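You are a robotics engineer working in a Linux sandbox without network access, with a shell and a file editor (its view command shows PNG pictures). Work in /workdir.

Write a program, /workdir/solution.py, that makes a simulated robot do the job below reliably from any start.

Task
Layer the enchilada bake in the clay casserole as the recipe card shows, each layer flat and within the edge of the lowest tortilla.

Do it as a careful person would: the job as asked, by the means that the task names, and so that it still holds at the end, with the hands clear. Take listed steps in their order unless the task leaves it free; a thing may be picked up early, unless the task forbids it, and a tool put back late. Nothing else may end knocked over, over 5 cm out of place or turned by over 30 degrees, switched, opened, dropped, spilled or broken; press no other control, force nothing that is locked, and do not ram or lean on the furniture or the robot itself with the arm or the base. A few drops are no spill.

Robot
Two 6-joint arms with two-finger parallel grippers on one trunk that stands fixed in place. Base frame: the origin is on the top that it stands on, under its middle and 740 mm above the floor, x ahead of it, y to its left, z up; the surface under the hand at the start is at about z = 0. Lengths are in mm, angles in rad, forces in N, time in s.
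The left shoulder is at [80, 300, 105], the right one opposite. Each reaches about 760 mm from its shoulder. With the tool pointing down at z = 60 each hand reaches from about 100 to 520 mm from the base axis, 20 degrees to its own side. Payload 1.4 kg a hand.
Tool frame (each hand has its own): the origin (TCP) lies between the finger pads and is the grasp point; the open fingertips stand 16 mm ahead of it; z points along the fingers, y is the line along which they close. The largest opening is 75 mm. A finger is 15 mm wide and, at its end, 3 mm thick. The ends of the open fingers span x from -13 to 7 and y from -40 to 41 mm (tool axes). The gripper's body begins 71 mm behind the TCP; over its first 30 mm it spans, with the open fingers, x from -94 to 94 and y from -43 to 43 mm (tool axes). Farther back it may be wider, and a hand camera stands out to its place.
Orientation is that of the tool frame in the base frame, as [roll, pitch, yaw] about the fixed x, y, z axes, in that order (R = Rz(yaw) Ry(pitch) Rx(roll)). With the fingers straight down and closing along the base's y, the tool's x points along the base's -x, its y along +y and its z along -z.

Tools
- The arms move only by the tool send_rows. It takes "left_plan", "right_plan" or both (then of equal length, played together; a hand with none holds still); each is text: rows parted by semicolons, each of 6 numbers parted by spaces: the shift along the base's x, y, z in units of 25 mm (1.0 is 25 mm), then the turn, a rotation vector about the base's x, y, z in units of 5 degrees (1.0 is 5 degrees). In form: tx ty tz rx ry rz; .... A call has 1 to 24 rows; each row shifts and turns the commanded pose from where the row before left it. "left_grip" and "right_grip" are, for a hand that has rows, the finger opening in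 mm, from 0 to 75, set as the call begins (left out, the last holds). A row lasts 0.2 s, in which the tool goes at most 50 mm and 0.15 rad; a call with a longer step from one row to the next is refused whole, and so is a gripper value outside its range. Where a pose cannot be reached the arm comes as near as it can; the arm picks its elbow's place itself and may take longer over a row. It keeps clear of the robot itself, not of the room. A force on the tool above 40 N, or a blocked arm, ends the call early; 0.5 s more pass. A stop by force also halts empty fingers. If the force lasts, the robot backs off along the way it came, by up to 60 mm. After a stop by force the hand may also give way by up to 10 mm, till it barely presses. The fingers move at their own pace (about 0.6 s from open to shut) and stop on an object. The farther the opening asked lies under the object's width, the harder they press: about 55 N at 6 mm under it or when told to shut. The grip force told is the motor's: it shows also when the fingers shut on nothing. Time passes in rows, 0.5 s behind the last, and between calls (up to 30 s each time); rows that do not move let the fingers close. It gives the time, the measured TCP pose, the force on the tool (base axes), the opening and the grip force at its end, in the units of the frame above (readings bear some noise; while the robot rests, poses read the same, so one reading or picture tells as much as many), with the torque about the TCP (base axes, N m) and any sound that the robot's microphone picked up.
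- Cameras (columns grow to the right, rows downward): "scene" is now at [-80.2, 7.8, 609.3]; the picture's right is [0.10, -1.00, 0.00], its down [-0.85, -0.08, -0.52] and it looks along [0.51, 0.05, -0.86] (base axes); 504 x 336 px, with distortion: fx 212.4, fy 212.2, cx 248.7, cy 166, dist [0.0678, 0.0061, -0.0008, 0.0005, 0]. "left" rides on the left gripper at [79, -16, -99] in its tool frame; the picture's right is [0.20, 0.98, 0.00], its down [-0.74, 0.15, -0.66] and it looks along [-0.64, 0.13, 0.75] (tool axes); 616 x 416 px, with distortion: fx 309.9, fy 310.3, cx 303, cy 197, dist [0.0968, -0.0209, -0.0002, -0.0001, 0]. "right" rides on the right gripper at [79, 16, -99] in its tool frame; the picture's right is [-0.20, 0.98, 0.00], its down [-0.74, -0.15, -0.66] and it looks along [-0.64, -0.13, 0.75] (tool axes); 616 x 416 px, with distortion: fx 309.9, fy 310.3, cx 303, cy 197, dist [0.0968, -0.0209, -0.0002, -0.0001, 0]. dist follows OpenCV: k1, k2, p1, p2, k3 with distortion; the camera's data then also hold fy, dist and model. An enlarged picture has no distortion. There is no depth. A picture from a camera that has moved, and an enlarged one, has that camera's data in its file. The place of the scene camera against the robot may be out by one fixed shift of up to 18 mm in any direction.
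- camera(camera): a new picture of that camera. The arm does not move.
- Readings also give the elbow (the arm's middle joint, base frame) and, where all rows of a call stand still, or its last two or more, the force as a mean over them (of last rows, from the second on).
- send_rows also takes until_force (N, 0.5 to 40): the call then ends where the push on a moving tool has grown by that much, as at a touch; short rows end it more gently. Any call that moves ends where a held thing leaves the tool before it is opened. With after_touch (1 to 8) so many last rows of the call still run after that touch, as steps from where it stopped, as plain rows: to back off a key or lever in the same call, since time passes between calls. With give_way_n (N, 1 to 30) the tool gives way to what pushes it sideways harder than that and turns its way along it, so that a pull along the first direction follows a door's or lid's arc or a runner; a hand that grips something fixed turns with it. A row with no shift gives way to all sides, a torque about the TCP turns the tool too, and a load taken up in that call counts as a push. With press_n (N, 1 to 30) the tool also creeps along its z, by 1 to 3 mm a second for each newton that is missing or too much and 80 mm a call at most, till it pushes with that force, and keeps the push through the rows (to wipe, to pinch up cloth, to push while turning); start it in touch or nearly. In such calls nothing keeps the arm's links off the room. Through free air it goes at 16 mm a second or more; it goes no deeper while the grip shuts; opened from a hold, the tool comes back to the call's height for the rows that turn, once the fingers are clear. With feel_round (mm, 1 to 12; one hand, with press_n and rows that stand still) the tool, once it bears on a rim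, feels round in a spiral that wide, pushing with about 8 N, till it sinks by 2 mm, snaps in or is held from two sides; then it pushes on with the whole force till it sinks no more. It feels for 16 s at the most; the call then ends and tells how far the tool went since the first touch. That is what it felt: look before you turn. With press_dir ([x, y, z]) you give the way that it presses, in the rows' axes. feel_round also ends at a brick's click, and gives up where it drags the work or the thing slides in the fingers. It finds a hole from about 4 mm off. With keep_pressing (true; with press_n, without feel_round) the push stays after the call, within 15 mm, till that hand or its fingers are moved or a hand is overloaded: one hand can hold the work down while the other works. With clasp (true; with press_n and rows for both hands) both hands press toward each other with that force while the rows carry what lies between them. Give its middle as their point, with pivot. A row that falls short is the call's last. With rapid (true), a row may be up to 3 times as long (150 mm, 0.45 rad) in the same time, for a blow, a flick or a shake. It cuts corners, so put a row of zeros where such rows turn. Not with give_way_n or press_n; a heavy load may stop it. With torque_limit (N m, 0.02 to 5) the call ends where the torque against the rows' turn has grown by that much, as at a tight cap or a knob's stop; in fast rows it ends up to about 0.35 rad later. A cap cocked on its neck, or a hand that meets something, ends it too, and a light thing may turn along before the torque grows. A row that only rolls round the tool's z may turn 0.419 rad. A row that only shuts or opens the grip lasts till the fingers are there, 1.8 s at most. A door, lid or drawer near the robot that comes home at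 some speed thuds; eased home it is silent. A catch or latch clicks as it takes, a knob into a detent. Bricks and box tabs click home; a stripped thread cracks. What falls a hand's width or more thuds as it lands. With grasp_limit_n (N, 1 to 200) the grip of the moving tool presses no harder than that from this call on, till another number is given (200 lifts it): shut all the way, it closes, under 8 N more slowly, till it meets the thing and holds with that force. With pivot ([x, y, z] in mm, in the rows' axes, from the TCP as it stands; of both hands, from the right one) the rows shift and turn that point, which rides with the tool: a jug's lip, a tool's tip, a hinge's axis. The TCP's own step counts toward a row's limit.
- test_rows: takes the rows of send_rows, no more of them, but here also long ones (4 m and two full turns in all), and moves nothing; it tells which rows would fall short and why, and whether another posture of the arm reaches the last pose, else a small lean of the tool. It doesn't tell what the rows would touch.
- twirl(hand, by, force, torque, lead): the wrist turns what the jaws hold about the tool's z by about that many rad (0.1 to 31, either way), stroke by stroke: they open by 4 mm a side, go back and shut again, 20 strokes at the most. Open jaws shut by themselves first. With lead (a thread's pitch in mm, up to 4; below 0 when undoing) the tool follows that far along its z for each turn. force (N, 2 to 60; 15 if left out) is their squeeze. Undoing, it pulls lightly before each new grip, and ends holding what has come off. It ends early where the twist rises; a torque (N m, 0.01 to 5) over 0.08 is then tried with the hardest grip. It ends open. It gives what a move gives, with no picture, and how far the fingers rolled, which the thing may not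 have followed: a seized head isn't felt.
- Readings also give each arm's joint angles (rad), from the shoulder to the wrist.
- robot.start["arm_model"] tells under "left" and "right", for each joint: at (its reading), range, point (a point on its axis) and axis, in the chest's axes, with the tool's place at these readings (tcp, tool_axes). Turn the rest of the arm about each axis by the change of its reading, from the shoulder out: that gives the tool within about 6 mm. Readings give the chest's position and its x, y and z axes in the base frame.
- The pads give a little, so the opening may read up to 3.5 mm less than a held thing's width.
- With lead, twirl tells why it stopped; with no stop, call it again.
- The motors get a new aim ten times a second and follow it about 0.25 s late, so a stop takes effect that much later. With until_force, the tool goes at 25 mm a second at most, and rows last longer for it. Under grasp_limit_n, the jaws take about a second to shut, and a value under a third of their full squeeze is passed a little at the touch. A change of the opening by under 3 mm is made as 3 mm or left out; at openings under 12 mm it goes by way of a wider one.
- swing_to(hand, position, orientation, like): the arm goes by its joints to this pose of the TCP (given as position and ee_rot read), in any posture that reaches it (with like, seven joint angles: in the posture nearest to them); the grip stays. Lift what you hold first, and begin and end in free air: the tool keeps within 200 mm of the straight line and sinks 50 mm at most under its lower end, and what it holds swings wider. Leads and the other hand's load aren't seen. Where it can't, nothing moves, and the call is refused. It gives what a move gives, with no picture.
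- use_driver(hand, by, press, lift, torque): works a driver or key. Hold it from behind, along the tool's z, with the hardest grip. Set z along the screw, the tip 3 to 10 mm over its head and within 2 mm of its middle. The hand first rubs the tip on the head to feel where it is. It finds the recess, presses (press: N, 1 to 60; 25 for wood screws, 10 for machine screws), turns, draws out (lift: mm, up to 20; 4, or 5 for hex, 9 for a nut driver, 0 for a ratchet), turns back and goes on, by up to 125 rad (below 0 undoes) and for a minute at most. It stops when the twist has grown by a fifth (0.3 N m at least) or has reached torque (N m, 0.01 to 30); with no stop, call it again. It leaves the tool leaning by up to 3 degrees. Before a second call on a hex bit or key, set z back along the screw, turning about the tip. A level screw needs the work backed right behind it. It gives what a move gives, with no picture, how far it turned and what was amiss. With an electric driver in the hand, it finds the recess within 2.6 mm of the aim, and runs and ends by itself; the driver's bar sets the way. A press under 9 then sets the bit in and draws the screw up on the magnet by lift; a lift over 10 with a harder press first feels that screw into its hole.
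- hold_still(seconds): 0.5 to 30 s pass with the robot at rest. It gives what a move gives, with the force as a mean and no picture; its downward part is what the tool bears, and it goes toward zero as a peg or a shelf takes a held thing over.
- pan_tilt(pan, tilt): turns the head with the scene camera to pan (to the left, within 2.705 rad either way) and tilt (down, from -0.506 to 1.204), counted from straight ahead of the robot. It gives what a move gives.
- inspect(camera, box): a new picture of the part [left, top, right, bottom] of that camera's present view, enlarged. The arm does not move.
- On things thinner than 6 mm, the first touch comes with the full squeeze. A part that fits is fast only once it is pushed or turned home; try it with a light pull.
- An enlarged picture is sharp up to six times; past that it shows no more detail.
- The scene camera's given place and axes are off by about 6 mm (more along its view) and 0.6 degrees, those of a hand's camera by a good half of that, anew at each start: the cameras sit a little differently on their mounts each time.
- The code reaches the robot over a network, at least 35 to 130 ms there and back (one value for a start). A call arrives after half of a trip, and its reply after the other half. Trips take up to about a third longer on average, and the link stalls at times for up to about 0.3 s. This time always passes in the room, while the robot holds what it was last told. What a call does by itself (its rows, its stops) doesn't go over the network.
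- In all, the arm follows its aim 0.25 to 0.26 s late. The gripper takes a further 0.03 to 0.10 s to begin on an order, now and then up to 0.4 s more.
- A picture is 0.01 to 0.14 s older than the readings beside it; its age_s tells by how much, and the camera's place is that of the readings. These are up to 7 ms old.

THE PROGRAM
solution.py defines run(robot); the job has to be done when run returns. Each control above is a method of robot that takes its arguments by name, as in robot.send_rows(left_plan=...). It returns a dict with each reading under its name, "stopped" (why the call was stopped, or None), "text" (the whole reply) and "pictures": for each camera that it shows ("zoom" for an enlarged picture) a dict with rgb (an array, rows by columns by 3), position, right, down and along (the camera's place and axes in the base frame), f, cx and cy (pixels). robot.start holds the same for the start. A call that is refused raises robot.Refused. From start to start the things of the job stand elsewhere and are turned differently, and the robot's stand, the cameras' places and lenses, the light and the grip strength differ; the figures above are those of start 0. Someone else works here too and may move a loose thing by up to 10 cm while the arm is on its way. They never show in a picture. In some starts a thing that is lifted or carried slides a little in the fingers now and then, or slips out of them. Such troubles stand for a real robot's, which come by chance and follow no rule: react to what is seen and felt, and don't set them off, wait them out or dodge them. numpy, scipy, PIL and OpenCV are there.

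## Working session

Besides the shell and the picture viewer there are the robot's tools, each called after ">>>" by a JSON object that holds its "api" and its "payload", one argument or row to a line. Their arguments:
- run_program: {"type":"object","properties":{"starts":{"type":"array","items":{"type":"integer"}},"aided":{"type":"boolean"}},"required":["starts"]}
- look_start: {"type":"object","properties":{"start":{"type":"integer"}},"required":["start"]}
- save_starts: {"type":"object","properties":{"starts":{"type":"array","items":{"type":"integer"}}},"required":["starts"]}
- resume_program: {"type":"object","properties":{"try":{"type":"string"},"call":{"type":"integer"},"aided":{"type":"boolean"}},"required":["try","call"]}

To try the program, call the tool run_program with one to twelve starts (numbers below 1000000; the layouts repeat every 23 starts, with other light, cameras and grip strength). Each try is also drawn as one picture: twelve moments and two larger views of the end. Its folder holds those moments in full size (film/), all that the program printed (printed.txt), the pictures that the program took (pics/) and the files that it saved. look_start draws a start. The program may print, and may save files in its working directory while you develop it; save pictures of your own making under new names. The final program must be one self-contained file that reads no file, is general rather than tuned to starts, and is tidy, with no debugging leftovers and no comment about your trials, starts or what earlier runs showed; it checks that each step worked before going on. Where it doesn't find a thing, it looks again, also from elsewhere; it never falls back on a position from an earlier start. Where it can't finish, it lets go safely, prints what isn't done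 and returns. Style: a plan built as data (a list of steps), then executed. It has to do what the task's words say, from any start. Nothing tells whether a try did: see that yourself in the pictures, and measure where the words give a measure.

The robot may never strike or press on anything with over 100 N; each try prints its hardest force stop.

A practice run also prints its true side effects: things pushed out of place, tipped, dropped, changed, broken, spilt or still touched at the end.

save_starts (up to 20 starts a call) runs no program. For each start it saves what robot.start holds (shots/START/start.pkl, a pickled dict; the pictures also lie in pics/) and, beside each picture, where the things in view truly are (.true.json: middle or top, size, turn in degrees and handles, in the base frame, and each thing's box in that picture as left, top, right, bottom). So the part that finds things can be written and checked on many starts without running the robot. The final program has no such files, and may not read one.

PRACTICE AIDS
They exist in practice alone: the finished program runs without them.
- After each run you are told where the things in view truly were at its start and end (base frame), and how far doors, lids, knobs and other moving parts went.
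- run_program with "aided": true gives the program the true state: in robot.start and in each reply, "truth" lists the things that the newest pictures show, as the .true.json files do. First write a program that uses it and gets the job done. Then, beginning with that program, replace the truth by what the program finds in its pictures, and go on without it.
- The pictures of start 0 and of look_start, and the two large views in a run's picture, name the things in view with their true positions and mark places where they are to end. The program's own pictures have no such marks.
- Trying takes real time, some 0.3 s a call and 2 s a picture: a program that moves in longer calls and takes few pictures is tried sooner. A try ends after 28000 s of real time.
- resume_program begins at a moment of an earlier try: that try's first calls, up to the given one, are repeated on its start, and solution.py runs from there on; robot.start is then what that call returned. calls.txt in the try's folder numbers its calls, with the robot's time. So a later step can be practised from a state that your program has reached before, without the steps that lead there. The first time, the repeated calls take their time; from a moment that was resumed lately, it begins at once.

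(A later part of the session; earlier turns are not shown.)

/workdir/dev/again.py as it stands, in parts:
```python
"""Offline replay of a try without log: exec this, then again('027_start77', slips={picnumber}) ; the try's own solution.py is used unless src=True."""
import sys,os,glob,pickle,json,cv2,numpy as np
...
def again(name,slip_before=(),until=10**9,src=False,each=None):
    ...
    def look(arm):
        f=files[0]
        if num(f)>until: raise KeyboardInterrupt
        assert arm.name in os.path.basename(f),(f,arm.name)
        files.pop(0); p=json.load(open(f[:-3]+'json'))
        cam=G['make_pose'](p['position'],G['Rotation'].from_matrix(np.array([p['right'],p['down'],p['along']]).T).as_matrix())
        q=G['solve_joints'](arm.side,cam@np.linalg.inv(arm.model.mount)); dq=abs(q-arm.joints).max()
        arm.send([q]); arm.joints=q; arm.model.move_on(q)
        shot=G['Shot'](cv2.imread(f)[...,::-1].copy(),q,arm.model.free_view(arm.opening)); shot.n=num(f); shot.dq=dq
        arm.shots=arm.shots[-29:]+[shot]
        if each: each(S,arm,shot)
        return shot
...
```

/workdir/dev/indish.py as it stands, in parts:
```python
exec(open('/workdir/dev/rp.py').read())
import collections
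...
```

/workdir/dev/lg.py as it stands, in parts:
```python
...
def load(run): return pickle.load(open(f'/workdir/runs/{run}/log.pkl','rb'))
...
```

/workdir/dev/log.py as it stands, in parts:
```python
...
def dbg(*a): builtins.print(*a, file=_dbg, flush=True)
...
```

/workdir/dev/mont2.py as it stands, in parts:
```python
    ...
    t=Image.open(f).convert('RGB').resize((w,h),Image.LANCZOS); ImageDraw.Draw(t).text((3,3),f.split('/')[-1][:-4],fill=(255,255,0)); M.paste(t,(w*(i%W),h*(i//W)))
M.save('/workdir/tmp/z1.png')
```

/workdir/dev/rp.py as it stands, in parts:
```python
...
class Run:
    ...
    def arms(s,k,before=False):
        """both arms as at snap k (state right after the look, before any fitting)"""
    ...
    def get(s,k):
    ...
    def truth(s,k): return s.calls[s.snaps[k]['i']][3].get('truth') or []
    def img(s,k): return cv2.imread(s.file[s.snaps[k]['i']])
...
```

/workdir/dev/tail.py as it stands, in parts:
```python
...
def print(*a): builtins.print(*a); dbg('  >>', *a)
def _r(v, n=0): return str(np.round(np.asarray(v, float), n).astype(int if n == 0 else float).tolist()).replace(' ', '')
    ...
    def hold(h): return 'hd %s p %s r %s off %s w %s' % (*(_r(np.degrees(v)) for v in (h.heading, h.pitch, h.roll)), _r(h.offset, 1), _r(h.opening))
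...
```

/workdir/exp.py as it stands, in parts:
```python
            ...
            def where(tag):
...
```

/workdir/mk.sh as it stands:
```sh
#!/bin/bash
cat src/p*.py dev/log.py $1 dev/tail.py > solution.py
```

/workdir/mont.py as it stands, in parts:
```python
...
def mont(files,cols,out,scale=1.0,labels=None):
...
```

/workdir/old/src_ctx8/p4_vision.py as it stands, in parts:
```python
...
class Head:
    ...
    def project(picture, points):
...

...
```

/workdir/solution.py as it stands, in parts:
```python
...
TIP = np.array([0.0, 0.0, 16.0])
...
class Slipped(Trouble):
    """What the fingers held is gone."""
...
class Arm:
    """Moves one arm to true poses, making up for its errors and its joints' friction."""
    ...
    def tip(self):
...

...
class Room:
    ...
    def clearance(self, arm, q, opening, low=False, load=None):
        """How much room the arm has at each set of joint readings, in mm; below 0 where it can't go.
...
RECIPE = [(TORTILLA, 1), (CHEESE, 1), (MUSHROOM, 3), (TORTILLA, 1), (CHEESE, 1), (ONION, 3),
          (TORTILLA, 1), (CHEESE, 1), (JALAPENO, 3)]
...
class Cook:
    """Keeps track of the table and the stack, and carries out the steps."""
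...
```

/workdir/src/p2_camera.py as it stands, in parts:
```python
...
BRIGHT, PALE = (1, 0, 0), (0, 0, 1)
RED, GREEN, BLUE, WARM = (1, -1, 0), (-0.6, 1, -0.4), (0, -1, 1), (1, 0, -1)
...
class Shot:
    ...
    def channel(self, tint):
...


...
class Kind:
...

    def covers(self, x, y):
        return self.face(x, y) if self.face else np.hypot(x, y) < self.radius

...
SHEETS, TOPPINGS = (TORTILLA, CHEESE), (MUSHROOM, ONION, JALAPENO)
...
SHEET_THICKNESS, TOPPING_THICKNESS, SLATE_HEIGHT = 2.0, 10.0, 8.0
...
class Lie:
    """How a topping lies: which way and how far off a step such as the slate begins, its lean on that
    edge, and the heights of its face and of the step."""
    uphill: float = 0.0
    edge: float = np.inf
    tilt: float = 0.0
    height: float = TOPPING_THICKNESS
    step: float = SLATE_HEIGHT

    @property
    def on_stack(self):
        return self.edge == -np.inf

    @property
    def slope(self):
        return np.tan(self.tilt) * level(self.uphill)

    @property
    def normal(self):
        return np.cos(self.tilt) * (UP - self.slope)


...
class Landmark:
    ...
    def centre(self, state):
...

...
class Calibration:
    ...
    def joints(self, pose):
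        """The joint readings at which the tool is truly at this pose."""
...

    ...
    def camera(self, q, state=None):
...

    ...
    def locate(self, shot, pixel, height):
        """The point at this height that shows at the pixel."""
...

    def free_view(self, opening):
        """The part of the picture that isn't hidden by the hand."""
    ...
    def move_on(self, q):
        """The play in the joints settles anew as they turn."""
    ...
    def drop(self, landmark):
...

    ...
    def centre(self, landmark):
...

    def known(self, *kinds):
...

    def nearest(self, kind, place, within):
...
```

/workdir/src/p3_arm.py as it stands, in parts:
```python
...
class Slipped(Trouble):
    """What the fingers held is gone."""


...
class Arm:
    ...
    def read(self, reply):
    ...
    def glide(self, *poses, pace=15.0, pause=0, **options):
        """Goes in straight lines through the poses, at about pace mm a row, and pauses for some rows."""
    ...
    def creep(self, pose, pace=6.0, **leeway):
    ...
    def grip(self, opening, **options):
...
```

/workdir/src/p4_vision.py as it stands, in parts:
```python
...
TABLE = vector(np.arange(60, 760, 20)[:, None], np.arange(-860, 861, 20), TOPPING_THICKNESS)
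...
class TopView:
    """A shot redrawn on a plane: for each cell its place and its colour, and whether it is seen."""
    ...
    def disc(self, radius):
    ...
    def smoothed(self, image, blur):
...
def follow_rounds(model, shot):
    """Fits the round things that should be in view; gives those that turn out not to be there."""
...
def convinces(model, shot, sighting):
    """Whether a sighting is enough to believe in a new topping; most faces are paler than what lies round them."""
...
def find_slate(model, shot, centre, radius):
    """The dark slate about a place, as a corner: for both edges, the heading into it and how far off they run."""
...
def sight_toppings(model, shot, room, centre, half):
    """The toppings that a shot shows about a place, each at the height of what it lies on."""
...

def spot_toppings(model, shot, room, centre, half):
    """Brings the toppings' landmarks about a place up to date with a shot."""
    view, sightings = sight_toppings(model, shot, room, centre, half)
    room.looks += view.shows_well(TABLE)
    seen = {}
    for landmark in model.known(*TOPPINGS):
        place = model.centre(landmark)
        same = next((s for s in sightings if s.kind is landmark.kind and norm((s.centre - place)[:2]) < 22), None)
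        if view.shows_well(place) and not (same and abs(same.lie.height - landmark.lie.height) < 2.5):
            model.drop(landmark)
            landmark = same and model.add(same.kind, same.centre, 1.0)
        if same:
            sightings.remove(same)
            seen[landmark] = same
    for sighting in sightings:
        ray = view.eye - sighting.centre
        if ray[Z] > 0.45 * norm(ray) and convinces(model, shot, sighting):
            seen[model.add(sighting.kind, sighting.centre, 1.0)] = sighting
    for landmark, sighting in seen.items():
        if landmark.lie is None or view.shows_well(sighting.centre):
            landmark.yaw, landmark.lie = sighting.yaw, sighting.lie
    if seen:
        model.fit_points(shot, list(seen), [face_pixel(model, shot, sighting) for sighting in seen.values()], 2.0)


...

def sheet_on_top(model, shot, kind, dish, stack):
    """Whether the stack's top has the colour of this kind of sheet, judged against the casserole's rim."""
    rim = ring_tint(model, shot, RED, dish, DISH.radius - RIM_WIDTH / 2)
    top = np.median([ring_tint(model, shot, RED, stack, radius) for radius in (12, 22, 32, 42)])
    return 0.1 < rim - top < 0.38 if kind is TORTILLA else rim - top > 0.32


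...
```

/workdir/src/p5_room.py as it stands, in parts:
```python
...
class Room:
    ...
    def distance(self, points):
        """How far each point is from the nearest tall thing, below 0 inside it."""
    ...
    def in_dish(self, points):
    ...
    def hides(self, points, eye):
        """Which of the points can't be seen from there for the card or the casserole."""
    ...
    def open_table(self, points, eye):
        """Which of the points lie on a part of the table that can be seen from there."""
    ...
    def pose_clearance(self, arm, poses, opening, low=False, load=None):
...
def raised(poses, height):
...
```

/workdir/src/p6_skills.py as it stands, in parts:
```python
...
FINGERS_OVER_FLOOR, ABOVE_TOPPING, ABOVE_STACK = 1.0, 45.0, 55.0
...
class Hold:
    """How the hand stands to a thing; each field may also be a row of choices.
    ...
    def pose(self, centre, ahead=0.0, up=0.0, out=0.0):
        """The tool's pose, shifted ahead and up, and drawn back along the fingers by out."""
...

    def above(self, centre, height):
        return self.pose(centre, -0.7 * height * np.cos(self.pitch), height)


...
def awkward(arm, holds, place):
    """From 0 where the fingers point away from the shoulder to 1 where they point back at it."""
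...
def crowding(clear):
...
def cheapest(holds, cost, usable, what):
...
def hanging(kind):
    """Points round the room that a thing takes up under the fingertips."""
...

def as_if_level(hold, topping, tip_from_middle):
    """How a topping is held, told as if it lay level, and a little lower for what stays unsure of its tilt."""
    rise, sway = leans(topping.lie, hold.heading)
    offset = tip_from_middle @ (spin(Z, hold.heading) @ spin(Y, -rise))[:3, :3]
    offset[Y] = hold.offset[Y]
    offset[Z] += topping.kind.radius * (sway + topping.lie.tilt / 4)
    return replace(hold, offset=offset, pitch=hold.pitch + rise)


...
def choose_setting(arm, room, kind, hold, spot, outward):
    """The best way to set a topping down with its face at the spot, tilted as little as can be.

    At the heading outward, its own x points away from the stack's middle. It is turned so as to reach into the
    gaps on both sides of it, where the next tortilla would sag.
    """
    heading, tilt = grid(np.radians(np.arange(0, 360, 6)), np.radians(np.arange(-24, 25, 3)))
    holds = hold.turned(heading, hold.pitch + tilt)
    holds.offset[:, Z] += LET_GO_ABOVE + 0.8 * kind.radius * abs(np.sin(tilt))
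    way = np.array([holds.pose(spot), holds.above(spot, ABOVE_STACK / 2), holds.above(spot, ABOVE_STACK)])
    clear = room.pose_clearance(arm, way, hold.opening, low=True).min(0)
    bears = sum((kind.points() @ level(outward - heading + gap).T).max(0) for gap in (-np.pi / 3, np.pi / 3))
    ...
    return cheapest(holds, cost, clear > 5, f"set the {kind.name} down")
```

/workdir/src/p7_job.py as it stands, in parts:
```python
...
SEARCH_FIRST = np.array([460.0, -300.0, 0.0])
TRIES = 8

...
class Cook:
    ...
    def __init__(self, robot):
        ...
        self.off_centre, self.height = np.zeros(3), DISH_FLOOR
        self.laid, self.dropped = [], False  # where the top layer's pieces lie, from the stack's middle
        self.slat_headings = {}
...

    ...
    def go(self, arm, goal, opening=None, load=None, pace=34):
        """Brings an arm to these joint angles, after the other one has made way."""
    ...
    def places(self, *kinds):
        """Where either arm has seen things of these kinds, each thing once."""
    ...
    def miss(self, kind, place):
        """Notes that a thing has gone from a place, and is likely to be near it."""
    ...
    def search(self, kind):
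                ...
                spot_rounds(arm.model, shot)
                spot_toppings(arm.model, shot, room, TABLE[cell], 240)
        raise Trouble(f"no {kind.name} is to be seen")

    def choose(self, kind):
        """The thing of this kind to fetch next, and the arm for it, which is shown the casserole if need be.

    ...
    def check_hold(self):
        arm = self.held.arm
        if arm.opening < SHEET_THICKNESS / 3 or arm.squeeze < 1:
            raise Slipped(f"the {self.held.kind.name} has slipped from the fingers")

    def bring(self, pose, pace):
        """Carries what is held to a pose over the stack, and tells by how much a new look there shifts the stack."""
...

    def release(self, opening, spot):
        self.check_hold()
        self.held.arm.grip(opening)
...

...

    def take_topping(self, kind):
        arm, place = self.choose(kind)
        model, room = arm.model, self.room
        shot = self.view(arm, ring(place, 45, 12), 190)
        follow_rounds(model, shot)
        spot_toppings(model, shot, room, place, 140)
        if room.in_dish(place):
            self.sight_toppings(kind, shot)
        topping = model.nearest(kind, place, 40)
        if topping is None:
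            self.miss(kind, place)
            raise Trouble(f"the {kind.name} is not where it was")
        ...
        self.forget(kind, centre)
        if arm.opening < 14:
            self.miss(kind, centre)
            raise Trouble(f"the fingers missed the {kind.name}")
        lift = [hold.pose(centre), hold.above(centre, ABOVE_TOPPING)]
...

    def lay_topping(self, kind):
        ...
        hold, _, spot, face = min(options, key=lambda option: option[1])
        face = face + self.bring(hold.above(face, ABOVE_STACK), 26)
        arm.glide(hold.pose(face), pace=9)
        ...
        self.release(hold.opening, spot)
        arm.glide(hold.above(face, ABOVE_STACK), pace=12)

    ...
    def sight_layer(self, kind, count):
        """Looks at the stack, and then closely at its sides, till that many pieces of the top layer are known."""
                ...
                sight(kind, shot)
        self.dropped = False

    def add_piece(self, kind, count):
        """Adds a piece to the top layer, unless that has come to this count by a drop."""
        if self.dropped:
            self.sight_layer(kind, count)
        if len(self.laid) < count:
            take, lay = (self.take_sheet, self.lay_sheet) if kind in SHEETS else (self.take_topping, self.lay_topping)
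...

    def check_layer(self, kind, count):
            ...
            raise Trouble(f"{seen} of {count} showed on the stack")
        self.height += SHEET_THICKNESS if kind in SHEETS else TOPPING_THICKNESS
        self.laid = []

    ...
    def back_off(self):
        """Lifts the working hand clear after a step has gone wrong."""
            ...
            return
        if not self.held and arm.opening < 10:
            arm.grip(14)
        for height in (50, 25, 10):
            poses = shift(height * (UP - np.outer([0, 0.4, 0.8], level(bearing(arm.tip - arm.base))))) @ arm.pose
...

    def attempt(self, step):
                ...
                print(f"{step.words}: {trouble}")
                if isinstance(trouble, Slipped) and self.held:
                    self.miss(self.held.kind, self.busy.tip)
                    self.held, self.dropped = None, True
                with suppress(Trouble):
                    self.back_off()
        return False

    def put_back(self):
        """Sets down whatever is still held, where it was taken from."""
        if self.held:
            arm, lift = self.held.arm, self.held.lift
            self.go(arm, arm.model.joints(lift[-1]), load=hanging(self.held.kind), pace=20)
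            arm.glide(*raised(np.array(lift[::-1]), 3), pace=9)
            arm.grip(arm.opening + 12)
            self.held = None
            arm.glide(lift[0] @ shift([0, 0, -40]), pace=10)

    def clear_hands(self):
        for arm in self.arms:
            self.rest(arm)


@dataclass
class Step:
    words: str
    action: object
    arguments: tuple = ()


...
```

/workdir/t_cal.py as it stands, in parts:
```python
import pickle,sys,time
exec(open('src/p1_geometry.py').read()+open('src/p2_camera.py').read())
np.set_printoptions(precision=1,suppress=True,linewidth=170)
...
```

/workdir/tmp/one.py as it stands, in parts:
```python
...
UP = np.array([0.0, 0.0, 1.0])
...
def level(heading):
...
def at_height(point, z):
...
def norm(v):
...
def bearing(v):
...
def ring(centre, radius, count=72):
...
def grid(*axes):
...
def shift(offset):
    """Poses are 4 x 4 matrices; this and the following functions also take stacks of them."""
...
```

```bash
cd /workdir; cat > /tmp/e2.py <<'EOF'
import sys; sys.path.insert(0,'dev'); from sub import sub
sub('p2_camera.py',('''    def covers(self, x, y):
''','''    @property
    def thickness(self):
        return SHEET_THICKNESS if self in SHEETS else TOPPING_THICKNESS

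    def covers(self, x, y):
'''))
sub('p4_vision.py',('''        if ray[Z] > 0.45 * norm(ray) and convinces(model, shot, sighting):
''','''        if ray[Z] > 0.45 * norm(ray) and room.distance(sighting.centre) > 10 and convinces(model, shot, sighting):
'''),
('''def sheet_on_top(''','''def find_lump(model, shot, room, centre, within):
    """The clearest spot about a place that differs from all round it and is no known topping, if there is one.

    That may be a slice standing on edge. Gives its foot, and the heading across it.
    """
    view = TopView(model, shot, at_height(centre, 18), within + 36, 2, 0.55)
    view.seen &= room.open_table(view.places, view.eye) & (room.distance(view.places) > 8)
    for topping in model.known(*TOPPINGS):
        view.seen &= norm((view.places - model.centre(topping))[..., :2]) > topping.kind.radius + 9
    around = view.disc(34) - np.pad(view.disc(30), 2)
    images = np.array([view.smoothed(view.channel(tint), 2.5) for tint in (PALE, -np.array(PALE), WARM)])
    scores = np.array([image - cv2.dilate(np.where(view.seen, image, -9), around) for image in images])
    scores *= (cv2.erode(np.uint8(view.seen), view.disc(8)) * (norm((view.places - centre)[..., :2]) < within)
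               * (cv2.filter2D(np.float32(view.seen), -1, around / around.sum()) > 0.55))
    best, *cell = np.unravel_index(scores.argmax(), scores.shape)
    if scores.max() < 0.15:
        return None
    near = view.seen & (norm(view.places - view.places[tuple(cell)]) < 24)
    middle = np.average(view.places[near], 0, np.maximum(scores[best], 0)[near])
    slopes = np.array(np.gradient(images[best]))[:, near]
    on_slate = find_slate(model, shot, at_height(middle, SLATE_HEIGHT), 20)[1].max() < 0
    return at_height(middle, on_slate * SLATE_HEIGHT), bearing(np.linalg.eigh(slopes @ slopes.T)[1][:, 1])


def sheet_on_top('''))
sub('p6_skills.py',('''def as_if_level(''','''def choose_sweep(arm, room, foot, across):
    """Poses that draw the fingertips across a slice on edge, high enough to tip it over and to miss flat ones."""
    heading, pitch, way = grid(np.radians(np.arange(0, 360, 15)), np.radians(np.arange(49, 91, 9)), [0, np.pi])
    holds = Hold((TOPPING_THICKNESS + 4) * UP, heading, pitch, 0 * pitch, 0)
    poses = np.array([holds.pose(foot + gone * level(across + way), up=up)
                      for gone, up in ((-27, 40), (-27, 0), (14, 0), (14, 40))])
    clear = room.pose_clearance(arm, poses, 0, low=True).min(0)
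    cost = abs(np.degrees(pitch) - 76) / 15 + awkward(arm, holds, foot) + crowding(clear)
    return cheapest(poses.swapaxes(0, 1), cost, clear > 6, "tip a slice over")[0]


def as_if_level('''),
('''    way = np.array([holds.pose(spot), holds.above(spot, ABOVE_STACK / 2), holds.above(spot, ABOVE_STACK)])
''','''    way = np.array([holds.pose(spot, up=up) for up in (0, ABOVE_STACK / 2, ABOVE_STACK)])
'''),
('''    def above(self, centre, height):
''','''    def above(self, centre, height):
'''))
sub('p7_job.py',('TRIES = 8','TRIES = 12'),
('''                spot_toppings(arm.model, shot, room, TABLE[cell], 240)
''','''                spot_toppings(arm.model, shot, room, TABLE[cell], 240)
                overdue = kind in TOPPINGS and not self.places(kind) and (self.tried or len(self.views) > 8)
                if lump := overdue and find_lump(arm.model, shot, room, TABLE[cell], 200):
                    self.examine(arm, kind, at_height(lump[0], TOPPING_THICKNESS))
'''),
('''        if arm.opening < SHEET_THICKNESS / 3 or arm.squeeze < 1:
''','''        if arm.opening < self.held.kind.thickness / 3 or arm.squeeze < 1:
'''),
('''    def release(self, opening, spot):
''','''    def put_back(self):
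        """Sets down whatever is still held, where it was taken from."""
        if self.held:
            arm, lift = self.held.arm, self.held.lift
            self.go(arm, arm.model.joints(lift[-1]), load=hanging(self.held.kind), pace=20)
            arm.glide(*raised(np.array(lift[::-1]), 3), pace=9)
            arm.grip(arm.opening + 12)
            self.held = None
            arm.glide(lift[0] @ shift([0, 0, -40]), pace=10)

    def feel_after_slip(self):
        """Finds out whether a thing that has slipped is gone; one that hangs askew is put back, to be taken anew."""
        arm, kind = self.held.arm, self.held.kind
        arm.grip(0)
        if arm.opening > kind.thickness / 3:
            self.put_back()
        self.held = None
        self.miss(kind, arm.tip)

    def release(self, opening, spot):
'''),
('''    def take_topping(self, kind):
        arm, place = self.choose(kind)
        model, room = arm.model, self.room
        shot = self.view(arm, ring(place, 45, 12), 190)
        follow_rounds(model, shot)
        spot_toppings(model, shot, room, place, 140)
        if room.in_dish(place):
            self.sight_toppings(kind, shot)
        topping = model.nearest(kind, place, 40)
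        if topping is None:
''','''    def tip_over(self, arm, foot, across):
        above, before, *stroke = choose_sweep(arm, self.room, foot, across)
        self.go(arm, arm.model.joints(above), 0)
        arm.creep(before, within=2.5)
        arm.glide(*stroke, pace=6)

    def examine(self, arm, kind, place):
        """The topping that a close look shows at a place, if any; what stands on edge there is tipped over first."""
        model, room = arm.model, self.room
        for _ in range(3):
            shot = self.view(arm, ring(place, 45, 12), 190)
            follow_rounds(model, shot)
            spot_toppings(model, shot, room, place, 140)
            if room.in_dish(place):
                self.sight_toppings(kind, shot)
            topping = model.nearest(kind, place, 40)
            if topping or not (lump := find_lump(model, shot, room, place, 45)):
                return topping
            self.tip_over(arm, *lump)

    def take_topping(self, kind):
        arm, place = self.choose(kind)
        model, room = arm.model, self.room
        topping = self.examine(arm, kind, place)
        if topping is None:
'''),
('''        if arm.opening < 14:
            self.miss(kind, centre)
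''','''        if arm.opening < 1.4 * TOPPING_THICKNESS:
            self.miss(kind, centre)
            if arm.opening > TOPPING_THICKNESS / 2 and not room.in_dish(centre):  # it stands on edge between them
                self.back_off()
                self.tip_over(arm, centre - TOPPING_THICKNESS * UP, hold.heading + np.pi / 2)
'''),
('''self.bring(hold.above(face, ABOVE_STACK), 26)''','''self.bring(hold.pose(face, up=ABOVE_STACK), 26)'''),
('''        arm.glide(hold.above(face, ABOVE_STACK), pace=12)''','''        arm.glide(hold.pose(face, up=ABOVE_STACK), pace=12)'''),
('''        self.dropped = False

    def add_piece''','''        self.slipped = False

    def add_piece'''),
('''        self.laid, self.dropped = [], False''','''        self.laid, self.slipped = [], False'''),
('''        if self.dropped:
            self.sight_layer(kind, count)
''','''        if self.slipped:
            if self.held:
                self.feel_after_slip()
            self.sight_layer(kind, count)
'''),
('''        self.height += SHEET_THICKNESS if kind in SHEETS else TOPPING_THICKNESS
''','''        self.height += kind.thickness
'''),
('''        if not self.held and arm.opening < 10:
            arm.grip(14)
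''','''        if not self.held and arm.opening < 1.4 * TOPPING_THICKNESS:
            arm.grip(arm.opening + 14)
'''),
('''                if isinstance(trouble, Slipped) and self.held:
                    self.miss(self.held.kind, self.busy.tip)
                    self.held, self.dropped = None, True
''','''                self.slipped |= isinstance(trouble, Slipped)
'''),
('''        return False

    def put_back(self):
        """Sets down whatever is still held, where it was taken from."""
        if self.held:
            arm, lift = self.held.arm, self.held.lift
            self.go(arm, arm.model.joints(lift[-1]), load=hanging(self.held.kind), pace=20)
            arm.glide(*raised(np.array(lift[::-1]), 3), pace=9)
            arm.grip(arm.opening + 12)
            self.held = None
            arm.glide(lift[0] @ shift([0, 0, -40]), pace=10)
''','''        return False
'''))
sub('p3_arm.py',('''    """What the fingers held is gone."""''','''    """What the fingers held is gone, or has moved in them."""'''))
EOF
python3 /tmp/e2.py
cat > /tmp/a2.py <<'EOF'
exec(open('/workdir/dev/again.py').read())
np.set_printoptions(precision=0,suppress=True,linewidth=170)
S=again('027_start77',until=340,src=False)
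import pickle,types
G=S['G']; c=S['cook']; arm=c.arms[1]; m=arm.model
src=open('/workdir/src/p4_vision.py').read(); a=src.index('def find_lump'); b=src.index('def sheet_on_top')
exec(src[a:b].replace("    if scores.max() < 0.15:","    print('   scores',np.round(scores.max((1,2)),2).tolist())\n    if scores.max() < 0.15:"),G)
for l in m.known(G['ONION']): m.drop(l)
for n in (338,342,351,365,380,383,395,398,401,405,421,428):
    f=glob.glob(f'/workdir/runs/027_start77/pics/{n}_right.png')[0]; p=json.load(open(f[:-3]+'json'))
    cam=G['make_pose'](p['position'],G['Rotation'].from_matrix(np.array([p['right'],p['down'],p['along']]).T).as_matrix())
    q=G['solve_joints'](arm.side,cam@np.linalg.inv(m.mount)); m.move_on(q)
    shot=G['Shot'](cv2.imread(f)[...,::-1].copy(),q,m.free_view(0)); ctr=m.locate(shot,np.array([300.,130]),10)
    G['spot_toppings'](m,shot,c.room,ctr,240)
    r=G['find_lump'](m,shot,c.room,ctr,200); print(n,r and (r[0],round(np.degrees(r[1]))))
EOF
OMP_NUM_THREADS=1 python3 /tmp/a2.py 2>&1 | tail -40
```

```text
layer 6, onion slice 3 of 3: there is no room to take the onion slice
   scores [0.029999999329447746, 0.10999999940395355, 0.03999999910593033]
338 None
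   scores [0.07999999821186066, 0.09000000357627869, 0.03999999910593033]
342 None
   scores [0.10999999940395355, 0.07000000029802322, 0.019999999552965164]
351 None
   scores [0.30000001192092896, 0.47999998927116394, 0.10000000149011612]
365 (array([486., 268.,   0.]), 152)
   scores [0.03999999910593033, 0.9599999785423279, 0.14000000059604645]
380 (array([238., -90.,   0.]), 92)
   scores [0.0, 0.33000001311302185, 0.09000000357627869]
383 (array([ 520., -191.,    0.]), 108)
   scores [0.550000011920929, 0.03999999910593033, 0.27000001072883606]
395 (array([ 450., -347.,    8.]), 163)
   scores [0.6299999952316284, 0.10999999940395355, 0.33000001311302185]
398 (array([ 450., -347.,    8.]), 168)
   scores [0.09000000357627869, 0.07000000029802322, 0.019999999552965164]
401 None
   scores [0.05000000074505806, 0.5799999833106995, 0.029999999329447746]
405 (array([ 430., -478.,    0.]), -154)
   scores [0.05000000074505806, 0.5600000023841858, 0.029999999329447746]
421 (array([ 366., -128.,    0.]), -169)
   scores [0.05000000074505806, 0.10000000149011612, 0.009999999776482582]
428 None
```

```bash
cd /workdir; cat > /tmp/e3.py <<'EOF'
import sys; sys.path.insert(0,'dev'); from sub import sub
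sub('p4_vision.py',('''    view.seen &= room.open_table(view.places, view.eye) & (room.distance(view.places) > 8)
''','''    view.seen &= ~room.hides(view.places, view.eye) & (room.distance(view.places) > 8)
'''),('''(PALE, -np.array(PALE), WARM)''','''(PALE, RED)'''),
('''    scores *= (cv2.erode(np.uint8(view.seen), view.disc(8)) * (norm((view.places - centre)[..., :2]) < within)
               * (cv2.filter2D(np.float32(view.seen), -1, around / around.sum()) > 0.55))
''','''    scores *= (cv2.erode(np.uint8(view.seen & room.open_table(view.places, view.eye)), view.disc(8))
               * (cv2.filter2D(np.float32(view.seen), -1, around / around.sum()) > 0.55)
               * (norm((view.places - centre)[..., :2]) < within))
'''))
EOF
python3 /tmp/e3.py
cat > dev/lumps.py <<'EOF'
"""Lumps in the search and close views of logged runs."""
exec(open('/workdir/dev/rp.py').read())
src=open('/workdir/src/p4_vision.py').read(); exec(src[src.index('def find_lump'):src.index('def sheet_on_top')].replace("    if scores.max() <","    global SC; SC=scores.max((1,2))\n    if scores.max() <"))
n=0; tiles=[]; labels=[]
for p in sys.argv[1:]:
  for d in sorted(glob.glob(f'/workdir/runs/{p}*')):
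    r=Run(os.path.basename(d))
    for k,x in enumerate(r.snaps):
        if x['fn'][0]!='view' or x['fn'][1] not in('search','take_topping','examine'): continue
        a,room,shot,x=r.get(k); m=a.model; ctr=m.locate(shot,np.array([300.,110]),10)
        follow_rounds(m,shot); spot_toppings(m,shot,room,ctr,240); n+=1
        l=find_lump(m,shot,room,ctr,200)
        T=[t for t in r.truth(k) if any(s in t['name'] for s in('mush','onion','jala'))]
        edge=[t for t in T if 40<(t.get('tilt')or 0)<140]
        if l or edge:
            t=l and min(T,key=lambda t:norm((t['centre']-l[0])[:2]),default=None)
            if t and norm((t['centre']-l[0])[:2])<18 and not edge: continue
            print(r.name,k,x['fn'][1],np.round(SC,2).tolist(),l and (l[0],round(np.degrees(l[1]))),[(t['name'][:4],t['centre'],t.get('yaw'),t.get('tilt')) for t in edge])
            im=r.img(k)
            if l: cv2.circle(im,tuple(int(v) for v in m.project(m.camera(shot.joints),l[0][None]+14*UP)[0]),25,(255,0,255),2)
            tiles.append(im); labels.append(f'{r.name[9:]} {k}')
print(n,'views',len(tiles),'shown')
if tiles: mont(tiles[:20],4,'/workdir/tmp/z1.png',0.5,labels)
EOF
OMP_NUM_THREADS=1 python3 dev/lumps.py 026 023 2>&1 | tail -40
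```

```text
Still running in the background as job /tmp/bash_jobs.1000/9d4632132794 (pid 17250).
```

```bash
cd /workdir; ps aux | grep lumps | head -3; cat /tmp/bash_jobs.1000/9d4632132794/stdout | tail; nproc
```

```text
agent    17411  0.0  0.0   4320  2672 ?        S    02:58   0:00 grep lumps
2
```

```bash
cd /workdir; kill -- -$(cat /tmp/bash_jobs.1000/9d4632132794/pid); cp -r src old/src_ctx12b
cat > dev/exp_g.py <<'EOF'
# forced drops at random times of the carry
LIMIT = 3000
RECIPE[:] = RECIPE[:6]
_G = dict(held=None, left=None, count={}, edge=[])
_send = Arm.send
def _drop_send(arm, aims, grip=None, **o):
    rb = arm.robot; c = rb.S['cook']
    rng = _G.setdefault('rng', np.random.default_rng(int(abs(rb.start['pictures']['left']['f']) * 1000)))
    if not c or not c.held or c.held.kind in SHEETS or c.slipped: return _send(arm, aims, grip, **o)
    if c.held is not _G['held']:
        _G['held'] = c.held; n = _G['count'].get(rb.tag, 0)
        _G['left'] = int(rng.uniform(3, 42)) if rng.random() < (0.9, 0.6, 0)[min(n, 2)] else None
    if _G['left'] is None or (grip and grip > arm.opening): return _send(arm, aims, grip, **o)
    if _G['left'] >= len(aims):
        _G['left'] -= len(aims); return _send(arm, aims, grip, **o)
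    k, _G['left'] = _G['left'], None
    _G['count'][rb.tag] = _G['count'].get(rb.tag, 0) + 1
    if k: _send(arm, aims[:k], grip, **o)
    twist = 0
    if arm.tip[Z] > 90 and rng.random() < 0.7:
        for _ in range(10):
            q = arm.joints.copy(); twist = rng.uniform(0.6, 1.1) * rng.choice([-1, 1]); q[rng.choice([3, 4])] += twist
            if c.room.clearance(arm, np.linspace(arm.joints, q, 6), arm.opening, load=hanging(c.held.kind)).min() > 15:
                _send(arm, np.linspace(arm.joints, q, 9)[1:]); break
            twist = 0
    w = arm.opening
    dbg('   DROP', c.held.kind.name, 'tip', _r(arm.tip), 'from dish', _r(norm((arm.tip - c.room.dish)[:2])), 'twist', _r(np.degrees(twist)))
    _send(arm, np.array([arm.aim] * 2) if twist else np.r_[aims[k:k + 3]], w + 9)
    _G['after'] = rb.tag
    raise Slipped('forced')
Arm.send = _drop_send
_look = Arm.look
def _look2(arm):
    shot = _look(arm)
    for t in arm.robot.truth or []:
        if any(s in t['name'] for s in ('mush', 'onion', 'jala')) and (t.get('tilt') or 0) > 35 and not any(norm(np.array(t['centre']) - p) < 6 for p in _G['edge']):
            _G['edge'].append(np.array(t['centre'])); dbg('   TILTED', t['name'][:5], _r(t['centre']), 'tilt', t['tilt'], 'snap', len(arm.robot.snaps))
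    return shot
Arm.look = _look2
_lump = find_lump
def find_lump(model, shot, room, centre, within):
    r = _lump(model, shot, room, centre, within)
    if r: dbg('   lump', within, _r(r[0]), _r(np.degrees(r[1])), 'snap', len(room.arms[0].robot.snaps) - 1)
    return r
_tip = Cook.tip_over
def _tip2(c, arm, foot, across): dbg('   TIP', _r(foot)); return _tip(c, arm, foot, across)
Cook.tip_over = _tip2
EOF
./mk.sh dev/exp_g.py; python3 -c "
import ast;ast.parse(open('solution.py').read())"; time python3 dev/dry.py 3; tail -3 tmp/f3/dbg.txt
(OMP_NUM_THREADS=1 nohup python3 -u dev/lumps.py 026_start17 026_start6 026_start22 023_start1 > tmp/lumps.txt 2>&1 &)
```

```text
The bake is layered.
== take the hands away t 744 cpu 24
  >> The bake is layered.
end 748.4000000000277 calls 498 pics 99 cpu 24
real	0m25.743s
user	0m22.322s
sys	0m1.497s
```

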